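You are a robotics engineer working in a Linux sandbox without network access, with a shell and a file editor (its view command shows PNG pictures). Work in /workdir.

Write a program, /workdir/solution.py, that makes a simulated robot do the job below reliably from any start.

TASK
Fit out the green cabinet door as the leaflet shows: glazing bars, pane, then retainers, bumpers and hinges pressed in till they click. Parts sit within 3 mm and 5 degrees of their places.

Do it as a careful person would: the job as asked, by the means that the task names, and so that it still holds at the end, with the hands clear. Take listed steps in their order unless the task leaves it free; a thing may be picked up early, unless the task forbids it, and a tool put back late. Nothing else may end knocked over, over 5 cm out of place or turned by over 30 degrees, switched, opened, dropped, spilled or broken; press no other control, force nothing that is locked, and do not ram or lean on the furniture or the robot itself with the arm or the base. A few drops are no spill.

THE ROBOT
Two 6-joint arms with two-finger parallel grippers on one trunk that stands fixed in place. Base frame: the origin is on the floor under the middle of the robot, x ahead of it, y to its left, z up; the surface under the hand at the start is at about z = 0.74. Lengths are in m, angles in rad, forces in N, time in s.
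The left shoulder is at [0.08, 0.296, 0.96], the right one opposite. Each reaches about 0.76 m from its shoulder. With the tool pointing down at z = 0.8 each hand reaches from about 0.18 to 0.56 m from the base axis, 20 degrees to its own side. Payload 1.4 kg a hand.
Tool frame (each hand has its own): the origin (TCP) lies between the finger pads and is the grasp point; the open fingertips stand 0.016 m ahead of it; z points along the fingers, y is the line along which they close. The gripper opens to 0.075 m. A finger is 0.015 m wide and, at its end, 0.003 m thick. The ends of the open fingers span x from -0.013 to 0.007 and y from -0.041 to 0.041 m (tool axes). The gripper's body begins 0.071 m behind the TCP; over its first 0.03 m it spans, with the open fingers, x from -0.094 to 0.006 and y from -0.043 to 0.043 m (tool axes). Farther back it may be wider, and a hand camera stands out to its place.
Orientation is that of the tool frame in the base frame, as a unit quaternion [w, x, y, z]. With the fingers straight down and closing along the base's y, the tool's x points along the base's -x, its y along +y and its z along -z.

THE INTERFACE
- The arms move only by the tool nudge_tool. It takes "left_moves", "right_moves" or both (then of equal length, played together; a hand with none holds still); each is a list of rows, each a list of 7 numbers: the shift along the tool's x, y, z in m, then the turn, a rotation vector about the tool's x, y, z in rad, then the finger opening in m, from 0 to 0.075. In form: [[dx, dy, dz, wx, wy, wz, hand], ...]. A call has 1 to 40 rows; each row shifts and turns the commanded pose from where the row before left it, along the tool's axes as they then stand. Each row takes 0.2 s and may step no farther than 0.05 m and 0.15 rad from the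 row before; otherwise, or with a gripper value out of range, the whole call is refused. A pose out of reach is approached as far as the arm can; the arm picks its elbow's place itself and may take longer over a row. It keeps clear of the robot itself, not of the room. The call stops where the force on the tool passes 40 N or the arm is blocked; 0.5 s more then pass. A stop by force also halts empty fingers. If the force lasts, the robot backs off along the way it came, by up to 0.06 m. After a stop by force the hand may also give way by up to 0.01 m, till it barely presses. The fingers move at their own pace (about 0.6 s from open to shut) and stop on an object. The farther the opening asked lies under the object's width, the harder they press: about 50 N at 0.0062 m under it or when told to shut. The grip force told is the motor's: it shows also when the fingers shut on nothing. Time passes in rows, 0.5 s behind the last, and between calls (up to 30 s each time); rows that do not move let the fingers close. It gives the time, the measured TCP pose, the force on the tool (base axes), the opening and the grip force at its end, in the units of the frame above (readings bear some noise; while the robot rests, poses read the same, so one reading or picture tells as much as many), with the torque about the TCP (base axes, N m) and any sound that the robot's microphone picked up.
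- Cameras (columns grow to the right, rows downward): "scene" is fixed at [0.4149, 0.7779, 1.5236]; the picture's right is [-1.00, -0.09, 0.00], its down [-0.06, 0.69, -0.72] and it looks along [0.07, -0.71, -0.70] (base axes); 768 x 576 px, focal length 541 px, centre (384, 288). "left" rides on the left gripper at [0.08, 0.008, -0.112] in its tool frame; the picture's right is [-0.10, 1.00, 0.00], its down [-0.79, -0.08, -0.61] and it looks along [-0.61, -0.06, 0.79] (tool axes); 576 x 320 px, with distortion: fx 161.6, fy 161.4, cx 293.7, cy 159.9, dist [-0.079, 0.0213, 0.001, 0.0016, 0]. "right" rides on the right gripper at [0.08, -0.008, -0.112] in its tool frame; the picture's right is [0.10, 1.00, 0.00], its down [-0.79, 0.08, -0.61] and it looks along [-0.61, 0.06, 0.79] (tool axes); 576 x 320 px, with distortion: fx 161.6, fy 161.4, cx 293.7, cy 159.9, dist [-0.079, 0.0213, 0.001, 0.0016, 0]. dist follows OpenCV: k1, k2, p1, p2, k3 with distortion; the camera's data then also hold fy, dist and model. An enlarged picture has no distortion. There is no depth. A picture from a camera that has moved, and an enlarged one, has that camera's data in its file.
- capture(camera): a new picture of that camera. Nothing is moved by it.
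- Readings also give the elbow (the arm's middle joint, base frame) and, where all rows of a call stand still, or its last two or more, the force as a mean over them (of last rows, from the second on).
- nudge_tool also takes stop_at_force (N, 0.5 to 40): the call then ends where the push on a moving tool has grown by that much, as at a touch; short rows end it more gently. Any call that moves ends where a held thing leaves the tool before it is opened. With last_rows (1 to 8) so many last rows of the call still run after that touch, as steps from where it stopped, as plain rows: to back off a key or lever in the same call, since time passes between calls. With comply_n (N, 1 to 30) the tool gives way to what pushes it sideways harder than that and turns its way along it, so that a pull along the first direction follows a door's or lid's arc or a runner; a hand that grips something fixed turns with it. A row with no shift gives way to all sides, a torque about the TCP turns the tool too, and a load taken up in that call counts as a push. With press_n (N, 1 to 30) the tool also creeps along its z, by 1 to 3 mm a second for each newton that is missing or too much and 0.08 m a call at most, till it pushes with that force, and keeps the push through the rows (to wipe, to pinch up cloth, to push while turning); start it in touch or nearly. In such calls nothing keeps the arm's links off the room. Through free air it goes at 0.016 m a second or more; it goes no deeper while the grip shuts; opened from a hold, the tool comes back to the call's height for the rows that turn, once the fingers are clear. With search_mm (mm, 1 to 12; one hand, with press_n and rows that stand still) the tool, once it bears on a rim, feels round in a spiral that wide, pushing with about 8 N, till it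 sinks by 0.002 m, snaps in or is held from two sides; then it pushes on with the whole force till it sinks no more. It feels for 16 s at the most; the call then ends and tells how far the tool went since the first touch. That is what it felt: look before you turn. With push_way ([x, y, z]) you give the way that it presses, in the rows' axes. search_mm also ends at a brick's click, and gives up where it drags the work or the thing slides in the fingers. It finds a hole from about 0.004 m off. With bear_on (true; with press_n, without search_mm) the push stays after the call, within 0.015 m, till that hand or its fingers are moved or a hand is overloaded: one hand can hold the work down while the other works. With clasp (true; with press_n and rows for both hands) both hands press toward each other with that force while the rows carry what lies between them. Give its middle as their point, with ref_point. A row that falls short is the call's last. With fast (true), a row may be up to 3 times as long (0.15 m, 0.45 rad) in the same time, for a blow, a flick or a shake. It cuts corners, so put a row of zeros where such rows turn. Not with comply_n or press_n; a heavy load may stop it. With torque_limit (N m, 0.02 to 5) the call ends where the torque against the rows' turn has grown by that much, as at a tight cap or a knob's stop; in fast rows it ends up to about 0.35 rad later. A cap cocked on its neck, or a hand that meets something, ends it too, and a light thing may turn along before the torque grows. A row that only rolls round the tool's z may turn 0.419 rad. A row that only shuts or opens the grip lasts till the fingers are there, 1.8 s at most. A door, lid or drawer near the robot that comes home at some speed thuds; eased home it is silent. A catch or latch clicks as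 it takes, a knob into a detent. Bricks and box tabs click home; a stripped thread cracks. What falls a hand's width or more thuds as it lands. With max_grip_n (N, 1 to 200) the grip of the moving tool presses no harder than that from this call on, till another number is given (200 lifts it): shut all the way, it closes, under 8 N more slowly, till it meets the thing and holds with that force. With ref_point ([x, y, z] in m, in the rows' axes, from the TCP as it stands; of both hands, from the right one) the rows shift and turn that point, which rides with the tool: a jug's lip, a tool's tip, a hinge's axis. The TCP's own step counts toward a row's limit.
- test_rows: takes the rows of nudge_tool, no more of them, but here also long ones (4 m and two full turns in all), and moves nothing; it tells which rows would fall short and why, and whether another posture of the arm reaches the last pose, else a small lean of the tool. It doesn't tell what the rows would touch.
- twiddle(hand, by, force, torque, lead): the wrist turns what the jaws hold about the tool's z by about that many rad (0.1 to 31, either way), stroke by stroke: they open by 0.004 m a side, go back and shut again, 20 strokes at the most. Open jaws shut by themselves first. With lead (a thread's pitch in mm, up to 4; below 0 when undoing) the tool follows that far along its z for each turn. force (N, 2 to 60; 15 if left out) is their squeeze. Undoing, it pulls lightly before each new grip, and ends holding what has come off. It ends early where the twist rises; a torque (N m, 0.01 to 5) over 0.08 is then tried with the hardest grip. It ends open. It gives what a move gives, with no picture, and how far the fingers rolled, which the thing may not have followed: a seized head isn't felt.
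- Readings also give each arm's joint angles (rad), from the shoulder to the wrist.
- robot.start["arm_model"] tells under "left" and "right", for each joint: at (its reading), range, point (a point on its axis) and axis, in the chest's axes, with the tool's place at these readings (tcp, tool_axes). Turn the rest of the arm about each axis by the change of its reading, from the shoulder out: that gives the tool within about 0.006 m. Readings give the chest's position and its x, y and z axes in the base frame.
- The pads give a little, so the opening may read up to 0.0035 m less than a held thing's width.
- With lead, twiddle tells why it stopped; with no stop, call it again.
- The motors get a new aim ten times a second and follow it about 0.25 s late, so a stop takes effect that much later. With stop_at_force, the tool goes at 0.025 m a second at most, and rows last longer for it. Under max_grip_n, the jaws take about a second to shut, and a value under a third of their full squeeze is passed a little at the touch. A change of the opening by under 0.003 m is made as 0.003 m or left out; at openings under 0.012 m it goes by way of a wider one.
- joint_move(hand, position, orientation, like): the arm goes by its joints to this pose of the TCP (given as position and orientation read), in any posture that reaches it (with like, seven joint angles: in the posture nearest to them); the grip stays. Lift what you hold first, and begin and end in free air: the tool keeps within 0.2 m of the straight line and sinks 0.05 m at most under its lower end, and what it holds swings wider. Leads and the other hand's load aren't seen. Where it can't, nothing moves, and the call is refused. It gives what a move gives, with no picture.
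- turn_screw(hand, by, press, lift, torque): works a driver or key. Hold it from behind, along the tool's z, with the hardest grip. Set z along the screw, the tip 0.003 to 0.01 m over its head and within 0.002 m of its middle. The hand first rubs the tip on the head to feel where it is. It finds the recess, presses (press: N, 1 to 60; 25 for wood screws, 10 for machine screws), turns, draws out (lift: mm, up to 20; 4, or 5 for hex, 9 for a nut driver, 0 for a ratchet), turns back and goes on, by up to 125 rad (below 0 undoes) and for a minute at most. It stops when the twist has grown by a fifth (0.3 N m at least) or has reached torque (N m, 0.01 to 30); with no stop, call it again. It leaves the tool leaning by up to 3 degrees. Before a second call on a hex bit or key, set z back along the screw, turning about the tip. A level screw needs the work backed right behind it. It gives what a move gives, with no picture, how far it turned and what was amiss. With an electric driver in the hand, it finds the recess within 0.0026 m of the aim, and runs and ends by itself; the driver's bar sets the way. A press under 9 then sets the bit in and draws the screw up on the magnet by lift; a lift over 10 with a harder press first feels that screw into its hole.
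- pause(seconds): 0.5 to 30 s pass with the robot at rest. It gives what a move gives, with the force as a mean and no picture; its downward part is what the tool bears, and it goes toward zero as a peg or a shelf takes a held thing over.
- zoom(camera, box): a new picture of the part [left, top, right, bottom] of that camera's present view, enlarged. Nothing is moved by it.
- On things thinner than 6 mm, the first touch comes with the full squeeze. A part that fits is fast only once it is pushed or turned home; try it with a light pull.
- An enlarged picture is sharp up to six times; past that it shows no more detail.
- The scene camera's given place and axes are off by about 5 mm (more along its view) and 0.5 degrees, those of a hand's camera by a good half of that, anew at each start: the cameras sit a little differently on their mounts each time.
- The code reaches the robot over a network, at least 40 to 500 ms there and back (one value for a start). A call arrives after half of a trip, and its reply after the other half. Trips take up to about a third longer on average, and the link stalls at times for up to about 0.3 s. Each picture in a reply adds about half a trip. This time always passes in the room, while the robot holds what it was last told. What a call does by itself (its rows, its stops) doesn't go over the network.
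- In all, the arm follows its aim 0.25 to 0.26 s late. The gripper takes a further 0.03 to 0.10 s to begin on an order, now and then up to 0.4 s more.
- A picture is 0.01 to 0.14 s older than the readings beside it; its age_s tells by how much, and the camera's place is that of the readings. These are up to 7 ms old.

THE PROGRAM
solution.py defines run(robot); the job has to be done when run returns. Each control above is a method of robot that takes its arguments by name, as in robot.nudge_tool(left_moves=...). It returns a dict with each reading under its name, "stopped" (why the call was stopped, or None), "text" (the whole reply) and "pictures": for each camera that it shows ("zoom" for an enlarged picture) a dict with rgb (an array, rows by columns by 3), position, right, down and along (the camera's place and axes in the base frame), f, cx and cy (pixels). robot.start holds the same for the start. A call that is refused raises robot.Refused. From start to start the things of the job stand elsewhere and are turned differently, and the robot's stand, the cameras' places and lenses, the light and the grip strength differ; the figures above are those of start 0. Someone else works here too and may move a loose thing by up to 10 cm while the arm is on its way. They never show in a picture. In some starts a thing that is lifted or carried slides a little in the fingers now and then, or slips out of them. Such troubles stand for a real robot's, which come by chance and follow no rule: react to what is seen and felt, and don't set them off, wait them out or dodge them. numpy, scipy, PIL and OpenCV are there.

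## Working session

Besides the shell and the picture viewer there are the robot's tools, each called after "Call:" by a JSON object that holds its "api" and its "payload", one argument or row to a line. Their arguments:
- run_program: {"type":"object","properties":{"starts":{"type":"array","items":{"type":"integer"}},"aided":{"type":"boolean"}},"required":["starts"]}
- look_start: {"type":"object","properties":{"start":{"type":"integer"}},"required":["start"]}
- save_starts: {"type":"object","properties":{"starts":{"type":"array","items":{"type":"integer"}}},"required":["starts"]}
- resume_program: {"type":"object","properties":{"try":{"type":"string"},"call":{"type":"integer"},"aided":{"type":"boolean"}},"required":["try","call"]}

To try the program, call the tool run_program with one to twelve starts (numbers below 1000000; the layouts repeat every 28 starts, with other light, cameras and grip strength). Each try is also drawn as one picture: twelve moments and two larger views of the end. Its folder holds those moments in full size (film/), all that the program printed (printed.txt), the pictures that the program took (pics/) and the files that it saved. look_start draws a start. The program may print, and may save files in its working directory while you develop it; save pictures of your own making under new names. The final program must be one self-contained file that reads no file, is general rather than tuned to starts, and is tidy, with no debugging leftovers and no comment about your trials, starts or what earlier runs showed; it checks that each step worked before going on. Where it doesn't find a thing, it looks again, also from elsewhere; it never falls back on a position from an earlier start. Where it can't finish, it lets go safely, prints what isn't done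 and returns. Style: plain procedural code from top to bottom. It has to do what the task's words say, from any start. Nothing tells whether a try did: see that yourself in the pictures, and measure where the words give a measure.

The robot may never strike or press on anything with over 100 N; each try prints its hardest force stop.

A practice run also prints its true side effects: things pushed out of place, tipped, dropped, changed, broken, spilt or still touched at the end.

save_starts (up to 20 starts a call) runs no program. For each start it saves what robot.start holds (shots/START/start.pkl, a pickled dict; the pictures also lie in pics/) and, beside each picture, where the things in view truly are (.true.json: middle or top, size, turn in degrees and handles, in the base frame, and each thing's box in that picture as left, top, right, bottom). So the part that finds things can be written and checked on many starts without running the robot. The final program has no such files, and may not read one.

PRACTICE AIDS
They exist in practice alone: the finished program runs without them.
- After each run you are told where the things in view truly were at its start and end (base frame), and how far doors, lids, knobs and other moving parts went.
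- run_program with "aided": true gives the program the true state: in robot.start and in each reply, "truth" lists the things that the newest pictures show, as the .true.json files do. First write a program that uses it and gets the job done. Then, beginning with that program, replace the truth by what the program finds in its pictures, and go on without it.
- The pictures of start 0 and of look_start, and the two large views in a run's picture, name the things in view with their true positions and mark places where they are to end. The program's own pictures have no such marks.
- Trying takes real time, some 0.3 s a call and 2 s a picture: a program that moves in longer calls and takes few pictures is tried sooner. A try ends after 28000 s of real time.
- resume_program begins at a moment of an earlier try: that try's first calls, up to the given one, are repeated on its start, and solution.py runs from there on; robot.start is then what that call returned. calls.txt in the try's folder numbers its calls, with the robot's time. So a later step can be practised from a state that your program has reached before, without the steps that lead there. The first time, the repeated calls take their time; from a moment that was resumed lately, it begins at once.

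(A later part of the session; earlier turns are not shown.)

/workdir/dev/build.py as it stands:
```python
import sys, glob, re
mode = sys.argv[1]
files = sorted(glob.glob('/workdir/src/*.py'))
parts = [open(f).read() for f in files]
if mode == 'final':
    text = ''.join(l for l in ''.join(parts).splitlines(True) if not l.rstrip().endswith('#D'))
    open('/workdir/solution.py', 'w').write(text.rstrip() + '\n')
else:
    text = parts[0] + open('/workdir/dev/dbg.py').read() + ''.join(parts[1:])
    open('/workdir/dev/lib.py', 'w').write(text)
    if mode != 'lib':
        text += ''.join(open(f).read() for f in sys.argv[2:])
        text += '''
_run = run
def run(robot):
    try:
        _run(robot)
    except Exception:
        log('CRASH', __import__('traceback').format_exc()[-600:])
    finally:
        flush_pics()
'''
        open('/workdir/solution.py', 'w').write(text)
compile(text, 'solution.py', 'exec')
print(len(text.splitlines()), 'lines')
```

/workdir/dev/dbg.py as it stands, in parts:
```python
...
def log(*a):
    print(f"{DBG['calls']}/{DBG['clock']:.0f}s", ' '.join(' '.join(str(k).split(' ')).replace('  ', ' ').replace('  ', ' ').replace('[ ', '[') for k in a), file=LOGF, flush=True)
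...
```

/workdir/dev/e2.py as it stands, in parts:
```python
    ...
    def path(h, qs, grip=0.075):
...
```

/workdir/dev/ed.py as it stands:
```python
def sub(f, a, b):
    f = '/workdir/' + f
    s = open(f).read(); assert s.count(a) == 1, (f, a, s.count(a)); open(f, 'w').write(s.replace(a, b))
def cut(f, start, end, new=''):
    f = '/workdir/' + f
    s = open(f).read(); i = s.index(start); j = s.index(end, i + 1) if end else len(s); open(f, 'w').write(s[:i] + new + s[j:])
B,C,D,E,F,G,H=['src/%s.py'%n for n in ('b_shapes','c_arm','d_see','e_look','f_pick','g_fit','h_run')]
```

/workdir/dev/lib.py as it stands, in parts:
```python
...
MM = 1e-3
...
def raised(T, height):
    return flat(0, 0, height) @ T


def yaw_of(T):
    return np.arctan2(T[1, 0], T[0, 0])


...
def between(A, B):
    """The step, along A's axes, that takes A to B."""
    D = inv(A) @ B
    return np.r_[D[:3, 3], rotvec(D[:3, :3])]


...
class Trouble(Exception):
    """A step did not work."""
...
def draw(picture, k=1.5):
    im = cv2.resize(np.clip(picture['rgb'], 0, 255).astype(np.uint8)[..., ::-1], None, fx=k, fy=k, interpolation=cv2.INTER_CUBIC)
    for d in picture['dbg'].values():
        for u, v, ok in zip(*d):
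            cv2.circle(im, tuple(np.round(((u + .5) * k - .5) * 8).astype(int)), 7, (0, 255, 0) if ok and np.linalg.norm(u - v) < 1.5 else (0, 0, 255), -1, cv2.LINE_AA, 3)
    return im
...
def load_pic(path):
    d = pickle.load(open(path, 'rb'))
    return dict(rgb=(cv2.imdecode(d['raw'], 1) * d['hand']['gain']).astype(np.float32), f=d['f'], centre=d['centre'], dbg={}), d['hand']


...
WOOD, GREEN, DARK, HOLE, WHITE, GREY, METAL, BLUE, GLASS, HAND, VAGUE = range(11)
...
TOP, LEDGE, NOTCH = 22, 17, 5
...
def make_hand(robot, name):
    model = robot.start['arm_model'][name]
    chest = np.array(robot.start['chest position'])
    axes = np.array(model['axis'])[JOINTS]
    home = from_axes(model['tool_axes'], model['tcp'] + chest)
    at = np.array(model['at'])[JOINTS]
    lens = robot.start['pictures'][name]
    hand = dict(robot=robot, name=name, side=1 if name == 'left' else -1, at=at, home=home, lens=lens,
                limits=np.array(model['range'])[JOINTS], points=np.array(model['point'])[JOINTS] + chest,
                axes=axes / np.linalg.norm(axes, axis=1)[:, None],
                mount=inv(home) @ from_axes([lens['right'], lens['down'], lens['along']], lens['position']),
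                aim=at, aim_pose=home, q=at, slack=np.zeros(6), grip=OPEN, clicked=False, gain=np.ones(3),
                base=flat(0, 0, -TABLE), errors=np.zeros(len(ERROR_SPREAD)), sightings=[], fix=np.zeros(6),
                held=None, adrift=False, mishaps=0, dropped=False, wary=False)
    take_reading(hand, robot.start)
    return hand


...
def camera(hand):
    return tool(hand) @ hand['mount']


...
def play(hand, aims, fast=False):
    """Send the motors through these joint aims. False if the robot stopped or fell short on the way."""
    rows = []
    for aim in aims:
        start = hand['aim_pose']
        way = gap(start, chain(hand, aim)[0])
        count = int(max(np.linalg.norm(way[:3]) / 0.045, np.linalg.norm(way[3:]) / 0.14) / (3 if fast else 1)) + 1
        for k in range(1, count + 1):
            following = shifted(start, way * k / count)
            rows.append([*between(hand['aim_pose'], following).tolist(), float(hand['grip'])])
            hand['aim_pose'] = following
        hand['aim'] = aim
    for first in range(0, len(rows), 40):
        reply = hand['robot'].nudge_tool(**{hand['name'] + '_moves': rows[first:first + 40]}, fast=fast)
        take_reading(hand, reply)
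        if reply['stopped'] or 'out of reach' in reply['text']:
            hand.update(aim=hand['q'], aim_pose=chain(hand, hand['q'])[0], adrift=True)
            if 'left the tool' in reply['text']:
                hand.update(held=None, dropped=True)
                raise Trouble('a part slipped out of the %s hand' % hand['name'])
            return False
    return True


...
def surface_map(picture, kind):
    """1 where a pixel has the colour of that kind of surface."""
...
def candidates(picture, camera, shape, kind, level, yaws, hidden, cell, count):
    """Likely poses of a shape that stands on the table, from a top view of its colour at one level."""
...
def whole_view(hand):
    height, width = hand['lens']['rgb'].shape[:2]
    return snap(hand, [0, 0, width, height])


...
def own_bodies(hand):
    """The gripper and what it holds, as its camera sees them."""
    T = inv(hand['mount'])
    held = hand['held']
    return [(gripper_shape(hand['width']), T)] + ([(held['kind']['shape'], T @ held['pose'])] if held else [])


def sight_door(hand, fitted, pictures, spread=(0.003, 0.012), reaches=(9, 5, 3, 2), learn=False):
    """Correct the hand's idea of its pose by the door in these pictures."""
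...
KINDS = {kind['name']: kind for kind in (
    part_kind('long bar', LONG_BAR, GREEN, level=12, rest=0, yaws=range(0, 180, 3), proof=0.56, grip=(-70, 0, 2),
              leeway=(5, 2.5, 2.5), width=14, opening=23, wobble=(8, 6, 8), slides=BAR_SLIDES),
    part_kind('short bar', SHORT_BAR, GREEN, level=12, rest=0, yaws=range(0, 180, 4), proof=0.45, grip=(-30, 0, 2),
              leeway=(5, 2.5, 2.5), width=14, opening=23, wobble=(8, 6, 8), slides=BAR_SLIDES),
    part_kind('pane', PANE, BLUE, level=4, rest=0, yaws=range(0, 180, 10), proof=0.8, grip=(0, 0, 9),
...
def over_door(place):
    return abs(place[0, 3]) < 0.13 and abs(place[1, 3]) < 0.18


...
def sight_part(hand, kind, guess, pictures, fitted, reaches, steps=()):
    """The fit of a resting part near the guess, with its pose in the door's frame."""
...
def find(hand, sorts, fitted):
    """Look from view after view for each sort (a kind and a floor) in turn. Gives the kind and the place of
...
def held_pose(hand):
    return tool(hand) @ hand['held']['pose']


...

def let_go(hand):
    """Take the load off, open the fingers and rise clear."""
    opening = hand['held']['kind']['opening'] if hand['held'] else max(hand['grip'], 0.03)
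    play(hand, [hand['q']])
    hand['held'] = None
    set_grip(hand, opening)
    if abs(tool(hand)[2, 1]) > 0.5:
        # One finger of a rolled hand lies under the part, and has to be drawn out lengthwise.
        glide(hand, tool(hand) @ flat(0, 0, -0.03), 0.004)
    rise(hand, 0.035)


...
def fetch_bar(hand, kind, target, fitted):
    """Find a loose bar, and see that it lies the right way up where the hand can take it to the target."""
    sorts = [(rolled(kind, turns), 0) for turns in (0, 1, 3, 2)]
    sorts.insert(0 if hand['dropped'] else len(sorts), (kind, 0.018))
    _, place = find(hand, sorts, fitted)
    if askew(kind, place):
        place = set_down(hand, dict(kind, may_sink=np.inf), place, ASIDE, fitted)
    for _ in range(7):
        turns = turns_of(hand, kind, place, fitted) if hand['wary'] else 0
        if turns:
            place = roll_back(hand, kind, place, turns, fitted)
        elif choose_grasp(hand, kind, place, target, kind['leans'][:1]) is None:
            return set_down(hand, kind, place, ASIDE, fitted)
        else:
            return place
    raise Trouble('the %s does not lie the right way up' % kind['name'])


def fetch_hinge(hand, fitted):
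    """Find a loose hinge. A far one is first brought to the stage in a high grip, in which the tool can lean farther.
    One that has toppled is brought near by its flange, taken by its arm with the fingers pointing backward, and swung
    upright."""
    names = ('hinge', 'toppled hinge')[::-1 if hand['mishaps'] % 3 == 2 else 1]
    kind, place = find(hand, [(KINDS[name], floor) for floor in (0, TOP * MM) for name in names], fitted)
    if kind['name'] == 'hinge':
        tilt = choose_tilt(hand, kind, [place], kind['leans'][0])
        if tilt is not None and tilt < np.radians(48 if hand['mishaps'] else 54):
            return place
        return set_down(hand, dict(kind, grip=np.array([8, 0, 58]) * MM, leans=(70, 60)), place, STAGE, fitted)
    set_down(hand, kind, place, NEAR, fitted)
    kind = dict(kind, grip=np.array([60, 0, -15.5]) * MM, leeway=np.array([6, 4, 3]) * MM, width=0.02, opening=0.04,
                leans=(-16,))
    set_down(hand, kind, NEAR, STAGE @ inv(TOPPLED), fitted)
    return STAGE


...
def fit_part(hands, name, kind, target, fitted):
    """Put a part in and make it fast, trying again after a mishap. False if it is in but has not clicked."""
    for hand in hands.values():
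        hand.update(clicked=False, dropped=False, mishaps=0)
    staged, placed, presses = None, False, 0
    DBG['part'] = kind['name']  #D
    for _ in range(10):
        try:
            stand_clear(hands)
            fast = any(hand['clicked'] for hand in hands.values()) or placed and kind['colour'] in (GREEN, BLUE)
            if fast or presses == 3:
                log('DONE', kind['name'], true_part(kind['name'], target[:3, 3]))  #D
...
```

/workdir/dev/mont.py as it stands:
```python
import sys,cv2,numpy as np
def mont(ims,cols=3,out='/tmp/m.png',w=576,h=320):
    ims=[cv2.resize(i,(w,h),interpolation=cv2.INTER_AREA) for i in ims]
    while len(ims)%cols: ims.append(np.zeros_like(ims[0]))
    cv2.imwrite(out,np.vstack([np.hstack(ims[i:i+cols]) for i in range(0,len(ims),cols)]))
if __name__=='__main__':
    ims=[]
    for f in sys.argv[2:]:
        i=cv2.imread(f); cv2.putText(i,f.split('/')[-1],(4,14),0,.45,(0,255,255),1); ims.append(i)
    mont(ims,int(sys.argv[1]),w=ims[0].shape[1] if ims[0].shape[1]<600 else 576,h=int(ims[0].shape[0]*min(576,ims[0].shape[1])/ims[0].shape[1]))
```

```bash
cd /workdir/dev; PYTHONPATH=. python3 - <<'E'
from ed import *
sub(C,"hand.update(held=None, dropped=True)","hand.update(held=None, door_first=True)")
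sub(C,"mishaps=0, dropped=False, wary=False","mishaps=0, door_first=False, wary=False")
sub(H,"sorts.insert(0 if hand['dropped'] else len(sorts), (kind, 0.018))","sorts.insert(0 if hand['door_first'] else len(sorts), (kind, 0.018))")
sub(H,"hand.update(clicked=False, dropped=False, mishaps=0)","hand.update(clicked=False, door_first=False, mishaps=0)")
sub(H,"""    let_go(hand)
    whole_view(hand); log('STAGED'""","""    if between(spot, held_pose(hand))[2] > 0.015:
        raise Trouble('the %s did not come down on its spot' % kind['name'])
    hand['door_first'] = over_door(spot)
    let_go(hand)
    whole_view(hand); log('STAGED'""")
sub(H,"""    kind, place = find(hand, [(KINDS[name], floor) for floor in (0, TOP * MM) for name in names], fitted)
""","""    floors = (0, TOP * MM)[::-1 if hand['door_first'] else 1]
    kind, place = find(hand, [(KINDS[name], floor) for floor in floors for name in names], fitted)
""")
E
grep -n "dropped" ../src/*.py; cd ..; sed -n 355,365p runs/073_start140/log.txt | cut -c1-200; ls runs/073_start140/my | grep pkl | tail -40 | tr '\n' ' '; cat dev/raw.py; cat dev/dbg.py
```

```text
505/789s  part 0.77 89 [-103.3 69.9 23.4] [1.7 -0.1 1.4 0. 1.3 2.4] 0.72
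507/792s  door 0.89 437 [-0.2 0.3 0.4 1.1 -0.3 3.9]
508/792s  part 0.56 66 [-103.5 69.7 23.4] [-0.1 -0.2 0.1 0.3 0.7 -0.2] 0.48
511/798s  grasp miss [1. 0.8 0.5]
512/800s  width 0.0173 50.1 [31.6 -0.9 42. ]
515/803s  held 0.5 43 [-0.4 -0.1 -0.2 -2.3 1. 2. ] slid 0.53 48 [-0.5 0.1 -0.6 -3.3 18.1 2.1]
515/803s  up [-107.6 68.3 156.7] 2 truth -108 68 153 y-90 t2
519/808s DROPPED -45 61 38 y-103 t94
519/808s TROUBLE test drop ['120 308 40 y-116 t0', '-45 61 38 y-103 t94']
519/808s  where carry < put_in < fit_part [array([-430.8, 78.8, 1651.1, 1265.5, 1544.4, 40.4]), array([639.6, 1078. , 725.3, 1181.7, 1628. , 763.2])]
519/808s CHECKPOINT trouble519 519
0837.pkl 0839.pkl 0841.pkl 0843.pkl 0845.pkl 0847.pkl 0849.pkl 0851.pkl 0853.pkl 0855.pkl 0857.pkl 0859.pkl 0861.pkl 0863.pkl 0865.pkl 0867.pkl 0869.pkl 0871.pkl 0873.pkl 0875.pkl 0877.pkl 0879.pkl 0881.pkl 0883.pkl 0885.pkl 0887.pkl 0889.pkl 0891.pkl 0893.pkl 0895.pkl 0897.pkl 0899.pkl 0901.pkl 0903.pkl 0905.pkl 0907.pkl 0909.pkl 0911.pkl 0913.pkl 0915.pkl import sys
sys.path.insert(0, '/workdir/dev')
from lib import *
from mont import mont
# usage: raw.py COLS SCALE run/NNNN ...
cols, k = int(sys.argv[1]), float(sys.argv[2]); ims = []
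for a in sys.argv[3:]:
    over = a.endswith('o'); r, n = a.rstrip('o').split('/')
    import glob
    r = glob.glob(f'/workdir/runs/{int(r.split("_")[0]):03d}_start{r.split("_")[1]}')[0]
    if over: im = cv2.resize(cv2.imread(f'{r}/my/{int(n):04d}.jpg'), (int(576 * k), int(320 * k)), interpolation=cv2.INTER_AREA)
    else: im = cv2.resize(np.clip(load_pic(f'{r}/my/{int(n):04d}.pkl')[0]['rgb'], 0, 255).astype(np.uint8)[..., ::-1], (int(576 * k), int(320 * k)), interpolation=cv2.INTER_CUBIC)
    cv2.putText(im, a, (4, 14), 0, .45, (0, 255, 255), 1); ims.append(im)
mont(ims, cols, w=int(576 * k), h=int(320 * k))
import pickle, time, os
np.set_printoptions(precision=1, suppress=True, linewidth=220)
LOGF = open('log.txt' if os.path.exists('.link') else os.devnull, 'a')
DBG = dict(calls=0, pics=[], clock=0, n=0)
def log(*a):
    print(f"{DBG['calls']}/{DBG['clock']:.0f}s", ' '.join(' '.join(str(k).split(' ')).replace('  ', ' ').replace('  ', ' ').replace('[ ', '[') for k in a), file=LOGF, flush=True)
def note_reply(hand, reply):
    hand['reply'] = reply
    if 'truth' in reply: DBG['truth'] = reply['truth']
    if 'arm_model' in reply: return
    DBG['calls'] += 1; DBG['clock'] = reply['clock']
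    extra = [l for l in reply['text'].split('\n') if not l.startswith(('left_', 'right_', 'chest', 'clock', 'left joints', 'right joints', 'stops so far', 'stopped in'))]
    if extra or reply['stopped']: log('  !!', reply['stopped'], extra)
def note_picture(hand, picture, shot):
    DBG['calls'] += 1
    picture['dbg'] = {}; picture['n'] = DBG['calls']
    os.makedirs('my', exist_ok=True)
    pickle.dump(dict(raw=cv2.imencode('.png', shot['rgb'])[1], f=picture['f'], centre=picture['centre'], hand=dump_hand(hand)), open(f"my/{DBG['calls']:04d}.pkl", 'wb'))
    DBG['pics'].append(picture); flush_pics(8)
def dump_hand(hand):
    d = {k: v for k, v in hand.items() if k not in ('robot', 'reply')}
    d['lens'] = dict(d['lens'], rgb=np.broadcast_to(np.uint8(0), d['lens']['rgb'].shape[:2] + (0,)))
    return d
def draw(picture, k=1.5):
    im = cv2.resize(np.clip(picture['rgb'], 0, 255).astype(np.uint8)[..., ::-1], None, fx=k, fy=k, interpolation=cv2.INTER_CUBIC)
    for d in picture['dbg'].values():
        for u, v, ok in zip(*d):
            cv2.circle(im, tuple(np.round(((u + .5) * k - .5) * 8).astype(int)), 7, (0, 255, 0) if ok and np.linalg.norm(u - v) < 1.5 else (0, 0, 255), -1, cv2.LINE_AA, 3)
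    return im
def flush_pics(keep=0):
    while len(DBG['pics']) > keep:
        p = DBG['pics'].pop(0); cv2.imwrite(f"my/{p['n']:04d}.jpg", draw(p), [cv2.IMWRITE_JPEG_QUALITY, 88])
def load_pic(path):
    d = pickle.load(open(path, 'rb'))
    return dict(rgb=(cv2.imdecode(d['raw'], 1) * d['hand']['gain']).astype(np.float32), f=d['f'], centre=d['centre'], dbg={}), d['hand']


def checkpoint(tag, *state):
    pickle.dump((DBG['calls'], [dump_hand(s) if isinstance(s, dict) and 'robot' in s else s for s in state]), open(f'ck_{tag}.pkl', 'wb'))
    log('CHECKPOINT', tag, DBG['calls'])
def restore(robot, path):
    DBG['calls'], state = pickle.load(open(path, 'rb'))
    for s in state:
        if isinstance(s, dict) and 'mount' in s:
            s['robot'] = robot
            if s['held']: s['held']['kind'] = KINDS[s['held']['kind']['name']]; s['held'].setdefault('grasped', s['held']['pose'])
    return state
def true_part(name, near):
    things = [t for t in DBG.get('truth', []) if name.split()[-1] in t['name']]
    if not things: return None
    t = min(things, key=lambda t: np.linalg.norm(np.array(t['centre']) - [0.535, -0.05, 0.74] - near))
    return '%.0f %.0f %.0f y%.0f t%.0f' % (*(np.array(t['centre']) - [0.535, -0.05, 0.74]) * 1e3, t['yaw'], t['tilt'])
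def find_checkpoint(robot, run):
    import glob
    best = None
    for f in glob.glob(f'/workdir/runs/{run:03d}_start*/ck_*.pkl'):
        for s in pickle.load(open(f, 'rb'))[1]:
            if isinstance(s, dict) and 'mount' in s:
                d = np.abs(np.array(robot.start[s['name'] + '_joint angles'])[JOINTS] - s['q']).max()
                if best is None or d < best[0]: best = (d, f)
                break
    log('restore', best)
    return restore(robot, best[1])
def centre_of(kind):
    c = kind['corners']; return (c.min(0) + c.max(0)) / 2
def lean_of(T):
    return np.arccos(np.clip(T[2, 2], -1, 1))
```

```bash
cd /workdir; python3 dev/build.py lib; python3 dev/raw.py 3 1.0 73_140/615 73_140/617 73_140/619 73_140/621 73_140/623 73_140/625; sed -n 363,372p runs/073_start140/log.txt | cut -c1-160
```

```text
1681 lines
519/808s TROUBLE test drop ['120 308 40 y-116 t0', '-45 61 38 y-103 t94']
519/808s  where carry < put_in < fit_part [array([-430.8, 78.8, 1651.1, 1265.5, 1544.4, 40.4]), array([639.6, 1078. , 725.3, 1181.7, 1628. , 763.2])]
519/808s CHECKPOINT trouble519 519
524/820s  part 0.32 11 [61.3 713.6 0.2] [-0.1 -4.7 0.2 0.1 0. -8.9] 0.26
524/820s  part 0.67 30 [85.6 724.8 0.4] [-2.2 -4.8 0.4 0.1 0. 44.9] 0.19
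526/823s  part 1.0 30 [117.8 310.7 0.3] [1.9 0.8 0.3 0.2 -0.1 -33.5] 0.92
526/823s  part 0.45 13 [208.9 708.6 -0.2] [-1.8 -2.3 -0.2 0.1 -0.1 33.7] 0.37
526/823s  part 0.52 13 [195.5 -159.1 0.1] [-3.7 -2.1 0.1 -0. 0. -11.7] 0.33
526/823s  part 0.54 20 [224.6 -96.8 0.8] [9. 0.3 0.8 0. 0.1 -17. ] 0.41
527/823s PICK left hinge [117.8 310.7 0.3] yaw -26 tilt 37
```

View /tmp/m.png

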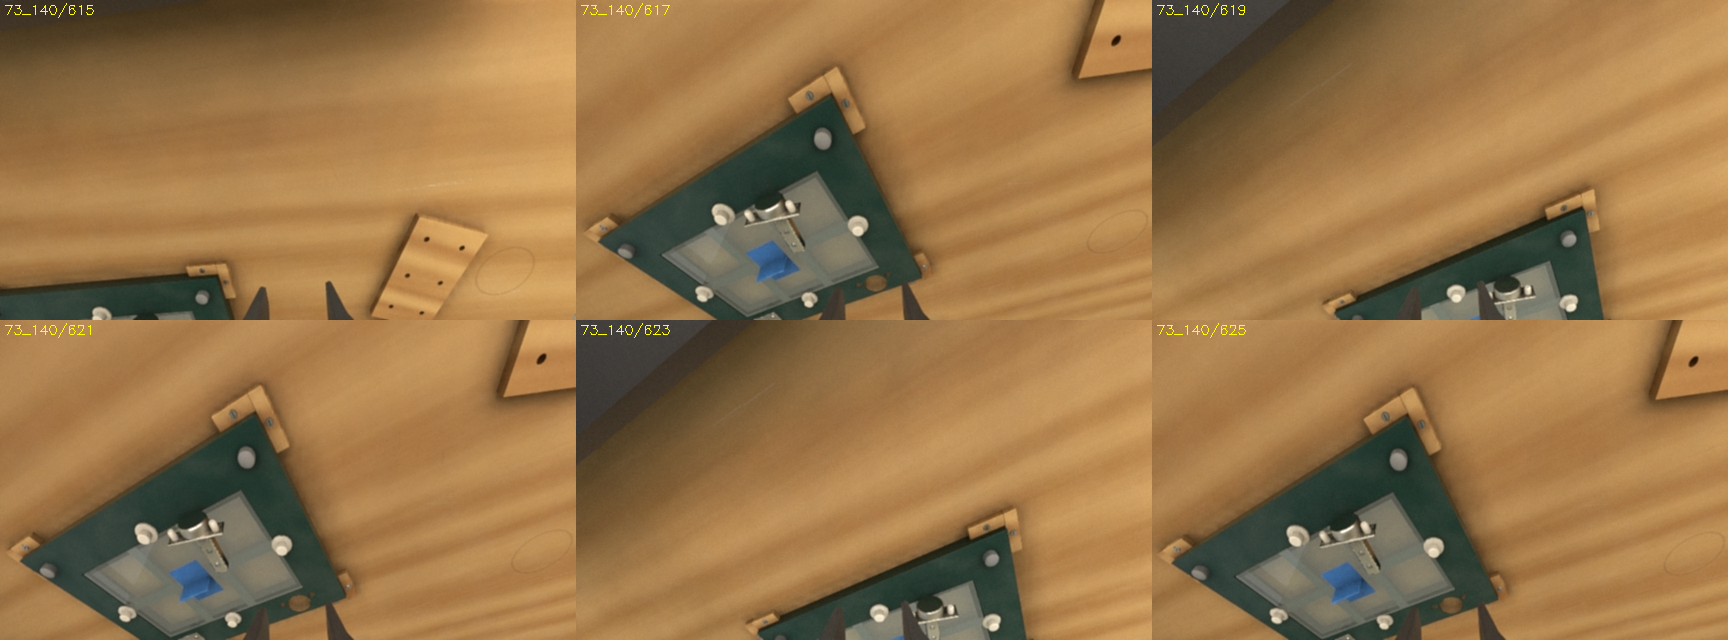

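```bash
cd /workdir; python3 - <<'E'
import glob,re
seen={}
full=set()
for f in sorted(glob.glob('/workdir/runs/*/log.txt')):
    L=open(f).read().splitlines()
    run=f.split('/')[3]
    last=''
    if any('FINISHED' in l for l in L): full.add(run.split('start')[1])
    for i,l in enumerate(L):
        if 'PICK' in l: last=l
        if 'TROUBLE' in l and ('slipped out' in l or 'not in the fingers' in l):
            w=L[i+1] if i+1<len(L) else ''
            print(run, last[:70].strip(), '|', l[l.find('TROUBLE')+8:][:130], '|', re.sub(r'\[.*','',w[w.find('where'):])[:90])
print(len(full))
E
```

```text
018_start3 381/630s PICK retainer [-146.7 450.4 5.9] yaw 18 tilt 45 | the retainer is not in the fingers | ]
018_start3 410/686s PICK retainer [-94.3 448.4 5.8] yaw 15 tilt 45 | the retainer is not in the fingers | ]
019_start14 107/199s PICK retainer [-29.9 466.2 5.7] yaw 15 tilt 29 | the retainer is not in the fingers | ]
020_start14 123/229s PICK right retainer [87. 0. 12.] yaw 24 tilt 39 | the retainer is not in the fingers | ]
021_start4 471/628s PICK left retainer [-55.1 473.4 5.8] yaw 17 tilt 29 | the retainer is not in the fingers | ]
027_start1 226/352s PICK left short bar [-41.1 306. -0.2] yaw 2 tilt 29 | the short bar is not in the fingers ['-1 0 11 y-90 t0', '-69 284 6 y-96 t0', '-1 -41 11 y-90 t0'] | 3
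031_start37 546/884s PICK left hinge [94.7 310.8 0.1] yaw -8 tilt 31 | a part slipped out of the left hand ['187 293 18 y-94 t92', '161 426 40 y-110 t0'] | 8
032_start1 130/205s PICK left short bar [-40.6 305.9 -0.4] yaw 2 tilt 29 | a part slipped out of the left hand ['0 1 11 y-90 t0', '-40 304 6 y-89 t0', '0 -41 11 y-90 t0'] | 9
033_start66 234/319s PICK right pane [-71.6 -362.1 -0. ] yaw -1 tilt 29 | a part slipped out of the right hand ['-82 -350 17 y-1 t0'] | 9
036_start62 29/42s PICK left long bar [-46.6 236.9 -1. ] yaw 1 tilt 29 | a part slipped out of the left hand | 3
037_start102 178/305s PICK left short bar [-72.3 284.5 -0.1] yaw -4 tilt 29 | a part slipped out of the left hand [] | 9
037_start103 227/315s PICK right pane [-84.9 -324.2 -0.3] yaw -23 tilt 29 | a part slipped out of the right hand ['-95 -318 17 y-23 t0'] | 8
048_start59 285/385s PICK left short bar [-79.4 342. -0.1] yaw 6 tilt 29 | a part slipped out of the left hand ['-1 0 11 y-90 t0', '0 -41 11 y-90 t0', '-94 338 6 y96 t180'] | 1
051_start62 44/65s PICK left toppled hinge [143. 383.9 0. ] yaw -16 tilt 47 | the toppled hinge is not in the fingers ['37 226 40 y-15 t0', '147 338 31 y-161 t69'] | 6
055_start59 56/79s PICK left long bar [-14.5 246.5 -1.2] yaw -2 tilt 29 | a part slipped out of the left hand ['-20 246 6 y-2 t0', '-19 203 6 y-90 t0', '-78 341 6 y-85 t0'] | 6
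056_start58 824/1188s PICK left toppled hinge [182.5 343.9 25.6] yaw -6 tilt 49 | the toppled hinge is not in the fingers ['204 378 17 y-65 t93', '108 -111 50 y-90 t0'] | 6
056_start61 493/719s PICK left hinge [69. 451.6 0.2] yaw 8 tilt 29 | a part slipped out of the left hand ['79 310 40 y-97 t0', '162 442 17 y-102 t93'] | 0
060_start59 376/508s PICK left short bar [-185. 0. 0.] yaw -90 tilt 29 | a part slipped out of the left hand ['-1 1 11 y-90 t0', '-1 -40 11 y-90 t0', '-148 31 7 y-180 t90'] | 9
061_start120 263/435s PICK right pane [-0.2 -323.2 -0.3] yaw -12 tilt 30 | a part slipped out of the right hand ['-15 -319 17 y-11 t0'] | 9
061_start123 176/220s PICK left short bar [10. 221. -0.4] yaw 3 tilt 29 | a part slipped out of the left hand ['0 1 11 y-90 t0', '-7 201 7 y-93 t90', '0 -40 11 y-90 t0'] | 1
065_start24 648/1127s PICK left hinge [186.3 316.9 0. ] yaw -37 tilt 64 | a part slipped out of the left hand ['108 -110 50 y-90 t0', '220 235 18 y-157 t91'] | where play < follow < glide < pick < put_in < fit_part 
067_start24 636/1104s PICK left hinge [182.5 318.4 0.1] yaw -37 tilt 70 | a part slipped out of the left hand ['108 -110 50 y-90 t0', '178 217 18 y124 t92'] | where play < follow < glide < pick < set_down < fetch_hinge < fetch < put_in < fit_part 
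068_start153 210/262s PICK right pane [-31.6 -309.7 -0.6] yaw 5 tilt 29 | a part slipped out of the right hand ['9 -107 39 y63 t0'] | where play < follow < travel < carry < put_in < fit_part 
072_start60 55/81s PICK left long bar [18.7 165.1 16.4] yaw -41 tilt 29 | a part slipped out of the left hand ['5 175 28 y-42 t180', '-33 303 6 y-86 t0', '-52 368 6 y-92 t0'] | where play < follow < glide < pick < set_down < fetch_bar < fetch < fetch < put_in < fit_p
072_start60 205/319s PICK left long bar [-199.9 58.2 -0.2] yaw -90 tilt 29 | a part slipped out of the left hand ['-197 97 7 y-79 t90', '-33 303 6 y-86 t0', '-52 368 6 y-92 t0'] | where play < follow < glide < carry < set_down < roll_back < fetch_bar < fetch < fetch < p
073_start141 672/962s PICK left toppled hinge [-198.4 62.2 25.4] yaw -36 tilt 29 | the toppled hinge is not in the fingers ['-146 39 23 y-107 t123', '-35 48 38 y-116 t93'] | where check_hold < take_hold < pick < set_down < fetch_hinge < fit_part 
70
```

```bash
cd /workdir; cat > /tmp/t1.py <<'E'
import sys
sys.path.insert(0,'/workdir/dev')
from lib import *
import lib
from mont import mont
run='/workdir/runs/073_start140'
_, (l, r, fitted) = pickle.load(open(run+'/ck_trouble519.pkl','rb'))
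kind=KINDS['toppled hinge']
ims=[]
for n in (617,621,625):
    pic,hand=load_pic(f'{run}/my/{n:04d}.pkl')
    hand['robot']=None
    print(n, sight_door(hand,fitted,[pic],(0.005,0.02),(12,8,5,3)))
    for hidden in (own_bodies(hand),):
        c=candidates(pic,camera(hand),kind['shape'],WHITE,0.022+0.029,kind['yaws'],hidden,0.001,6)
        for place,score in c:
            if not over_door(place): continue
            fit=sight_part(hand,kind,raised(place,0.022+kind['rest']),[pic],fitted,(8,5,3,2))
            print('  ',place[:2,3]*1e3,round(np.degrees(yaw_of(place))),round(score,2),'fit',round(fit['share'],2),round(fit['weakest'],2),fit['count'],fit['pose'][:3,3]*1e3,round(np.degrees(yaw_of(fit['pose']))))
    m=surface_map(pic,WHITE)
    im=np.clip(pic['rgb'],0,255).astype(np.uint8)[...,::-1].copy()
    ims+= [cv2.resize(im[100:320,60:360],None,fx=2.5,fy=2.5,interpolation=cv2.INTER_CUBIC), cv2.resize(np.repeat((m*255).astype(np.uint8)[...,None],3,2)[100:320,60:360],None,fx=2.5,fy=2.5)]
mont(ims[:4],2,w=750,h=550)
E
python3 /tmp/t1.py
```

```text
617 True
   [-85.3  69.4] -10 0.87 fit 0.46 0.16 55 [-83.9  69.   47.3] -12
   [-69.3  65.4] -52 0.58 fit 0.14 0.12 12 [-67.3  63.9  47.6] -51
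   [-85.3 -15.6] 32 0.58 fit 0.07 0.06 8 [-86.9 -12.6  47.2] 33
   [-54.3  73.4] 62 0.51 fit 0.21 0.12 22 [-52.2  70.8  48.5] 59
   [-92.3  38.4] -16 0.48 fit 0.11 0.06 12 [-92.5  38.7  47.5] -13
   [-90.3  19.4] 2 0.48 fit 0.09 0.04 10 [-96.5  21.4  47.3] 4
621 True
   [-85.5  69.6] -10 0.86 fit 0.42 0.17 52 [-83.9  69.   47.3] -12
   [-85.5 -14.4] 32 0.62 fit 0.1 0.09 11 [-84.8 -11.5  47.4] 33
   [-55.5  72.6] 56 0.49 fit 0.11 0.07 10 [-54.6  72.6  47.6] 57
   [-68.5  65.6] -52 0.48 fit 0.1 0.04 7 [-69.4  67.6  47.4] -51
   [-90.5  19.6] 2 0.48 fit 0.19 0.14 24 [-91.9  23.5  48. ] 2
   [-96.5  45.6] -34 0.47 fit 0.17 0.14 18 [-93.   47.7  47.4] -35
625 True
   [-85.8  69.3] -10 0.85 fit 0.46 0.12 51 [-85.3  68.9  47.4] -12
   [-84.8 -15.7] 32 0.56 fit 0.08 0.07 9 [-85.6 -12.8  47.3] 34
   [-96.8  45.3] -34 0.47 fit 0.12 0.09 11 [-93.1  46.7  47.5] -33
   [-68.8  65.3] -52 0.47 fit 0.13 0.11 11 [-67.   66.   47.7] -52
   [-89.8  19.3] 2 0.46 fit 0.19 0.11 23 [-91.5  22.9  48. ] 2
   [-72.8 118.3] -16 0.46 fit 0.09 0.08 11 [-71.4 117.1  47.6] -16
```

View /tmp/m.png

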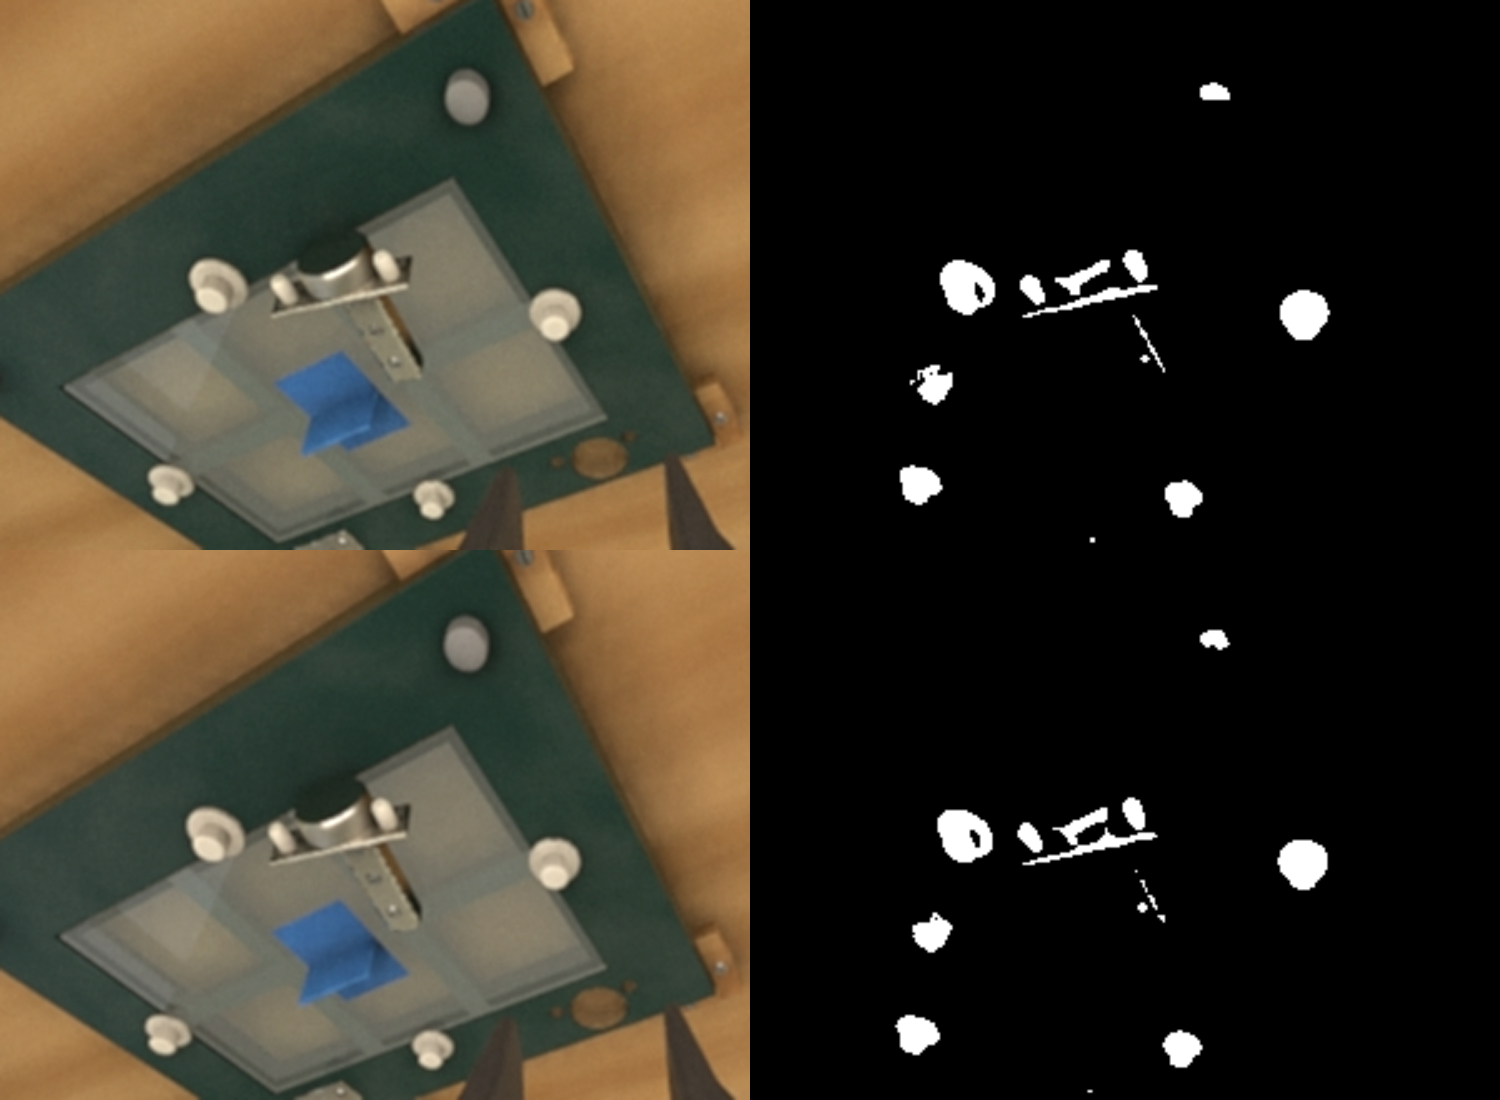

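```bash
cd /workdir; cat > /tmp/t1.py <<'E'
import sys
sys.path.insert(0,'/workdir/dev')
from lib import *
import lib
from mont import mont
run='/workdir/runs/073_start140'
_, (l, r, fitted) = pickle.load(open(run+'/ck_trouble519.pkl','rb'))
kind=KINDS['toppled hinge']
kind=dict(kind,shape=[s if s['look']==WHITE else dict(s,look=VAGUE) for s in kind['shape']])
ims=[]
for n in (615,617,619,621,623,625):
    pic,hand=load_pic(f'{run}/my/{n:04d}.pkl')
    hand['robot']=None
    print(n)
    for hidden in (own_bodies(hand),):
        c=candidates(pic,camera(hand),kind['shape'],WHITE,0.022+0.029,kind['yaws'],hidden,0.002,6)
        for place,score in c[::-1]:
            if not over_door(place) or score<0.45: continue
            fit=sight_part(hand,kind,raised(place,0.022+kind['rest']),[pic],fitted,(8,5,3,2))
            print('  ',place[:2,3]*1e3,round(np.degrees(yaw_of(place))),round(score,2),'fit',round(fit['share'],2),round(fit['weakest'],2),fit['count'],fit['pose'][:3,3]*1e3,round(np.degrees(yaw_of(fit['pose']))))
    ims.append(draw(pic,2.5)[250:800,150:900])
mont([ims[1],ims[3]],2,w=750,h=550)
E
python3 /tmp/t1.py
```

```text
615
617
   [-89.7  18.8] 2 0.51 fit 0.67 0.41 8 [-93.9  14.1  48.1] 1
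   [-55.7  74.8] 62 0.51 fit 0.0 0.0 0 [-55.7  74.8  47.5] 62
   [50.3 50.8] -4 0.53 fit 0.0 0.0 0 [50.3 50.8 47.5] -4
   [-97.7  46.8] -34 0.59 fit 0.74 0.58 14 [-94.8  46.2  47.7] -36
   [-85.7 -15.2] 32 0.71 fit 0.0 0.0 0 [-85.7 -15.2  47.5] 32
   [-85.7  70.8] -10 0.83 fit 1.0 0.57 10 [-85.3  69.3  47.5] -10
619
   [-124.2  179.1] -4 0.48 fit 0.0 0.0 0 [-124.2  179.1   47.5] -4
   [-90.2  75.1] -28 0.48 fit 0.78 0.12 7 [-86.8  74.1  47.7] -29
   [-44.2 101.1] -88 0.56 fit 0.0 0.0 0 [-44.2 101.1  47.5] -88
   [-22.2 113.1] -4 0.6 fit 0.0 0.0 0 [-22.2 113.1  47.5] -4
   [-98.2 -18.9] 8 0.64 fit 0.0 0.0 0 [-98.2 -18.9  47.5] 8
621
   [-57.8  73.7] 56 0.5 fit 0.0 0.0 0 [-57.8  73.7  47.5] 56
   [50.2 49.7] -4 0.52 fit 1.0 0.79 8 [50.7 47.6 47.7] -4
   [-69.8 -66.3] 2 0.53 fit 0.0 0.0 0 [-69.8 -66.3  47.5] 2
   [-95.8  45.7] -34 0.57 fit 1.0 0.83 16 [-94.5  46.9  47.5] -36
   [-85.8 -14.3] 32 0.73 fit 0.0 0.0 0 [-85.8 -14.3  47.5] 32
   [-85.8  69.7] -10 0.84 fit 1.0 0.41 7 [-85.1  68.9  47.5] -10
623
   [-62.1  71.9] 50 0.47 fit 0.0 0.0 0 [-62.1  71.9  47.5] 50
   [-90.1  73.9] -22 0.52 fit 0.0 0.0 0 [-92.6  68.2  47.8] -22
   [-44.1  89.9] -58 0.59 fit 0.0 0.0 0 [-44.1  89.9  47.5] -58
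   [-98.1 -20.1] 14 0.64 fit 0.0 0.0 0 [-98.1 -20.1  47.5] 14
   [-30.1 115.9] 14 0.67 fit 0.0 0.0 0 [-30.1 115.9  47.5] 14
625
   [-37.4 -34.6] -94 0.49 fit 0.0 0.0 0 [-42.6 -35.   47.5] -94
   [50.6 51.4] -4 0.51 fit 0.0 0.0 0 [53.1 47.6 48. ] -4
   [-67.4 -70.6] 2 0.52 fit 0.0 0.0 0 [-67.4 -70.6  47.5] 2
   [-97.4  45.4] -34 0.59 fit 1.0 0.77 9 [-94.6  46.4  47.5] -35
   [-85.4 -14.6] 32 0.62 fit 0.0 0.0 0 [-85.4 -14.6  47.5] 32
   [-85.4  69.4] -10 0.83 fit 1.0 0.02 7 [-85.5  68.7  47.5] -10
```

View /tmp/m.png

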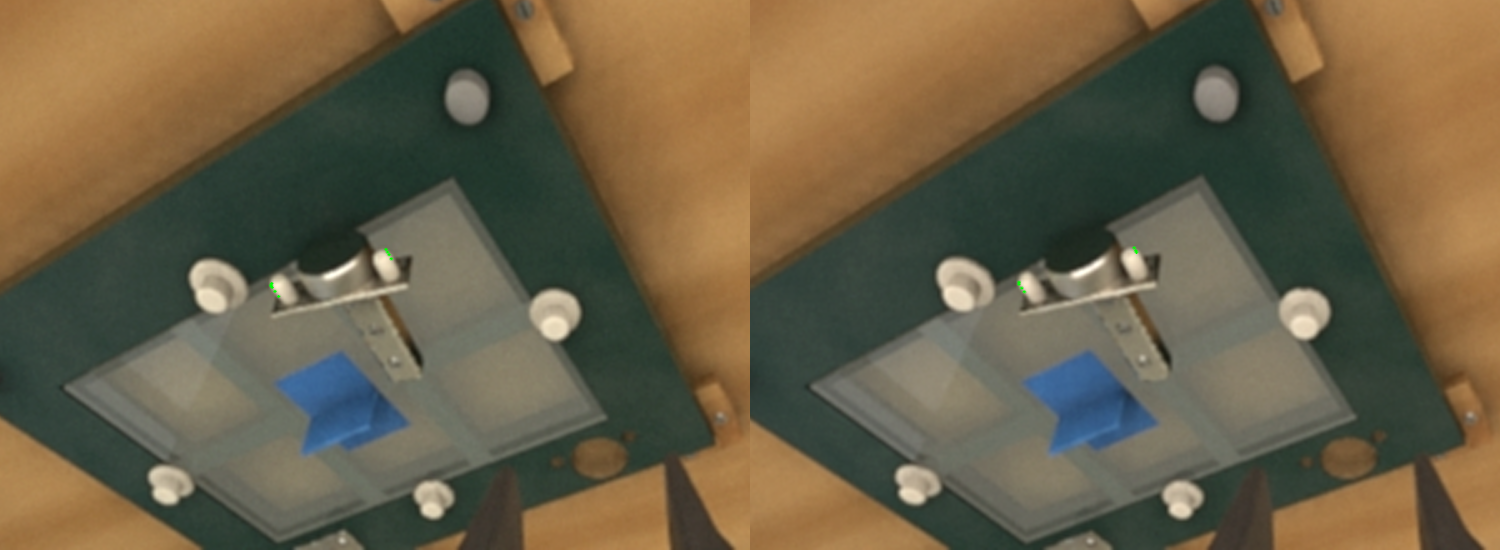

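```bash
cd /workdir; cat > /tmp/t1.py <<'E'
import sys, itertools
sys.path.insert(0,'/workdir/dev')
from lib import *
import lib
from mont import mont
run='/workdir/runs/073_start140'
_, (l, r, fitted) = pickle.load(open(run+'/ck_trouble519.pkl','rb'))
k0=KINDS['toppled hinge']
data=[]
for n in (617,621,625):
    pic,hand=load_pic(f'{run}/my/{n:04d}.pkl')
    hand['robot']=None
    c=candidates(pic,camera(hand),k0['shape'],WHITE,0.022+0.029,k0['yaws'],own_bodies(hand),0.002,6)
    data.append((pic,hand,[p for p,s in c if over_door(p)]))
N='WOOD, GREEN, DARK, HOLE, WHITE, GREY, METAL, BLUE, GLASS, HAND, VAGUE'.split(', ')
for fl,arm,top in [(f,VAGUE,VAGUE) for f in (WOOD,DARK,GREEN,GLASS,GREY,HOLE)]+[(GREY,HOLE,VAGUE),(GREY,HOLE,GLASS),(GREY,WOOD,GLASS),(GLASS,HOLE,GLASS)]:
    S=[dict(s) for s in k0['shape']]
    S[1]['look']=fl; S[2]['look']=VAGUE; S[3]['look']=arm; S[4]['look']=top
    kind=dict(k0,shape=S)
    out=[]
    for pic,hand,c in data:
        fits=[sight_part(hand,kind,raised(p,0.022+kind['rest']),[pic],fitted,(8,5,3,2)) for p in c]
        f=fits[0]
        out.append('%.2f %.2f %d (%.1f %.1f %.0f) | false %.2f'%(f['share'],f['weakest'],f['count'],*f['pose'][:2,3]*1e3,np.degrees(yaw_of(f['pose'])),max(g['share'] for g in fits[1:])))
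    print(N[fl],N[arm],N[top],' ;  '.join(out))
E
python3 /tmp/t1.py
```

```text
WOOD VAGUE VAGUE 0.39 0.14 16 (-84.4 69.6 -11) | false 0.58 ;  0.27 0.09 12 (-85.1 68.9 -10) | false 0.57 ;  0.23 0.07 11 (-84.4 68.7 -11) | false 0.22
DARK VAGUE VAGUE 0.63 0.36 29 (-85.2 70.0 -12) | false 0.58 ;  0.60 0.30 24 (-84.7 69.3 -11) | false 0.56 ;  0.63 0.44 25 (-85.8 69.8 -13) | false 0.13
GREEN VAGUE VAGUE 0.79 0.55 27 (-84.5 69.6 -12) | false 0.64 ;  0.79 0.53 26 (-84.7 69.4 -11) | false 0.69 ;  0.76 0.40 25 (-84.7 69.1 -12) | false 0.14
GLASS VAGUE VAGUE 0.96 0.76 23 (-84.6 69.7 -12) | false 0.80 ;  0.89 0.63 24 (-84.8 69.5 -11) | false 0.69 ;  0.91 0.62 20 (-84.1 68.9 -11) | false 0.78
GREY VAGUE VAGUE 0.52 0.25 22 (-84.7 69.7 -11) | false 0.47 ;  0.46 0.15 19 (-84.5 69.3 -11) | false 0.69 ;  0.57 0.29 24 (-85.4 69.5 -13) | false 0.23
HOLE VAGUE VAGUE 0.65 0.34 26 (-84.9 69.8 -12) | false 0.54 ;  0.55 0.27 22 (-85.1 69.5 -12) | false 0.57 ;  0.63 0.53 26 (-85.5 69.5 -12) | false 0.31
GREY HOLE VAGUE 0.67 0.27 43 (-84.5 69.5 -12) | false 0.47 ;  0.65 0.21 41 (-85.0 69.5 -12) | false 0.60 ;  0.66 0.22 43 (-85.1 69.2 -12) | false 0.23
GREY HOLE GLASS 0.72 0.22 59 (-84.8 69.7 -12) | false 0.64 ;  0.60 0.17 58 (-87.2 69.4 -11) | false 0.60 ;  0.68 0.18 60 (-85.0 69.1 -12) | false 0.12
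GREY WOOD GLASS 0.65 0.23 54 (-84.7 69.7 -12) | false 0.42 ;  0.59 0.24 57 (-86.7 69.4 -11) | false 0.63 ;  0.66 0.23 57 (-85.1 69.2 -12) | false 0.12
GLASS HOLE GLASS 0.94 0.73 61 (-84.7 69.6 -12) | false 0.58 ;  0.79 0.42 61 (-87.0 69.2 -11) | false 0.63 ;  0.87 0.72 66 (-84.9 69.1 -12) | false 0.80
```

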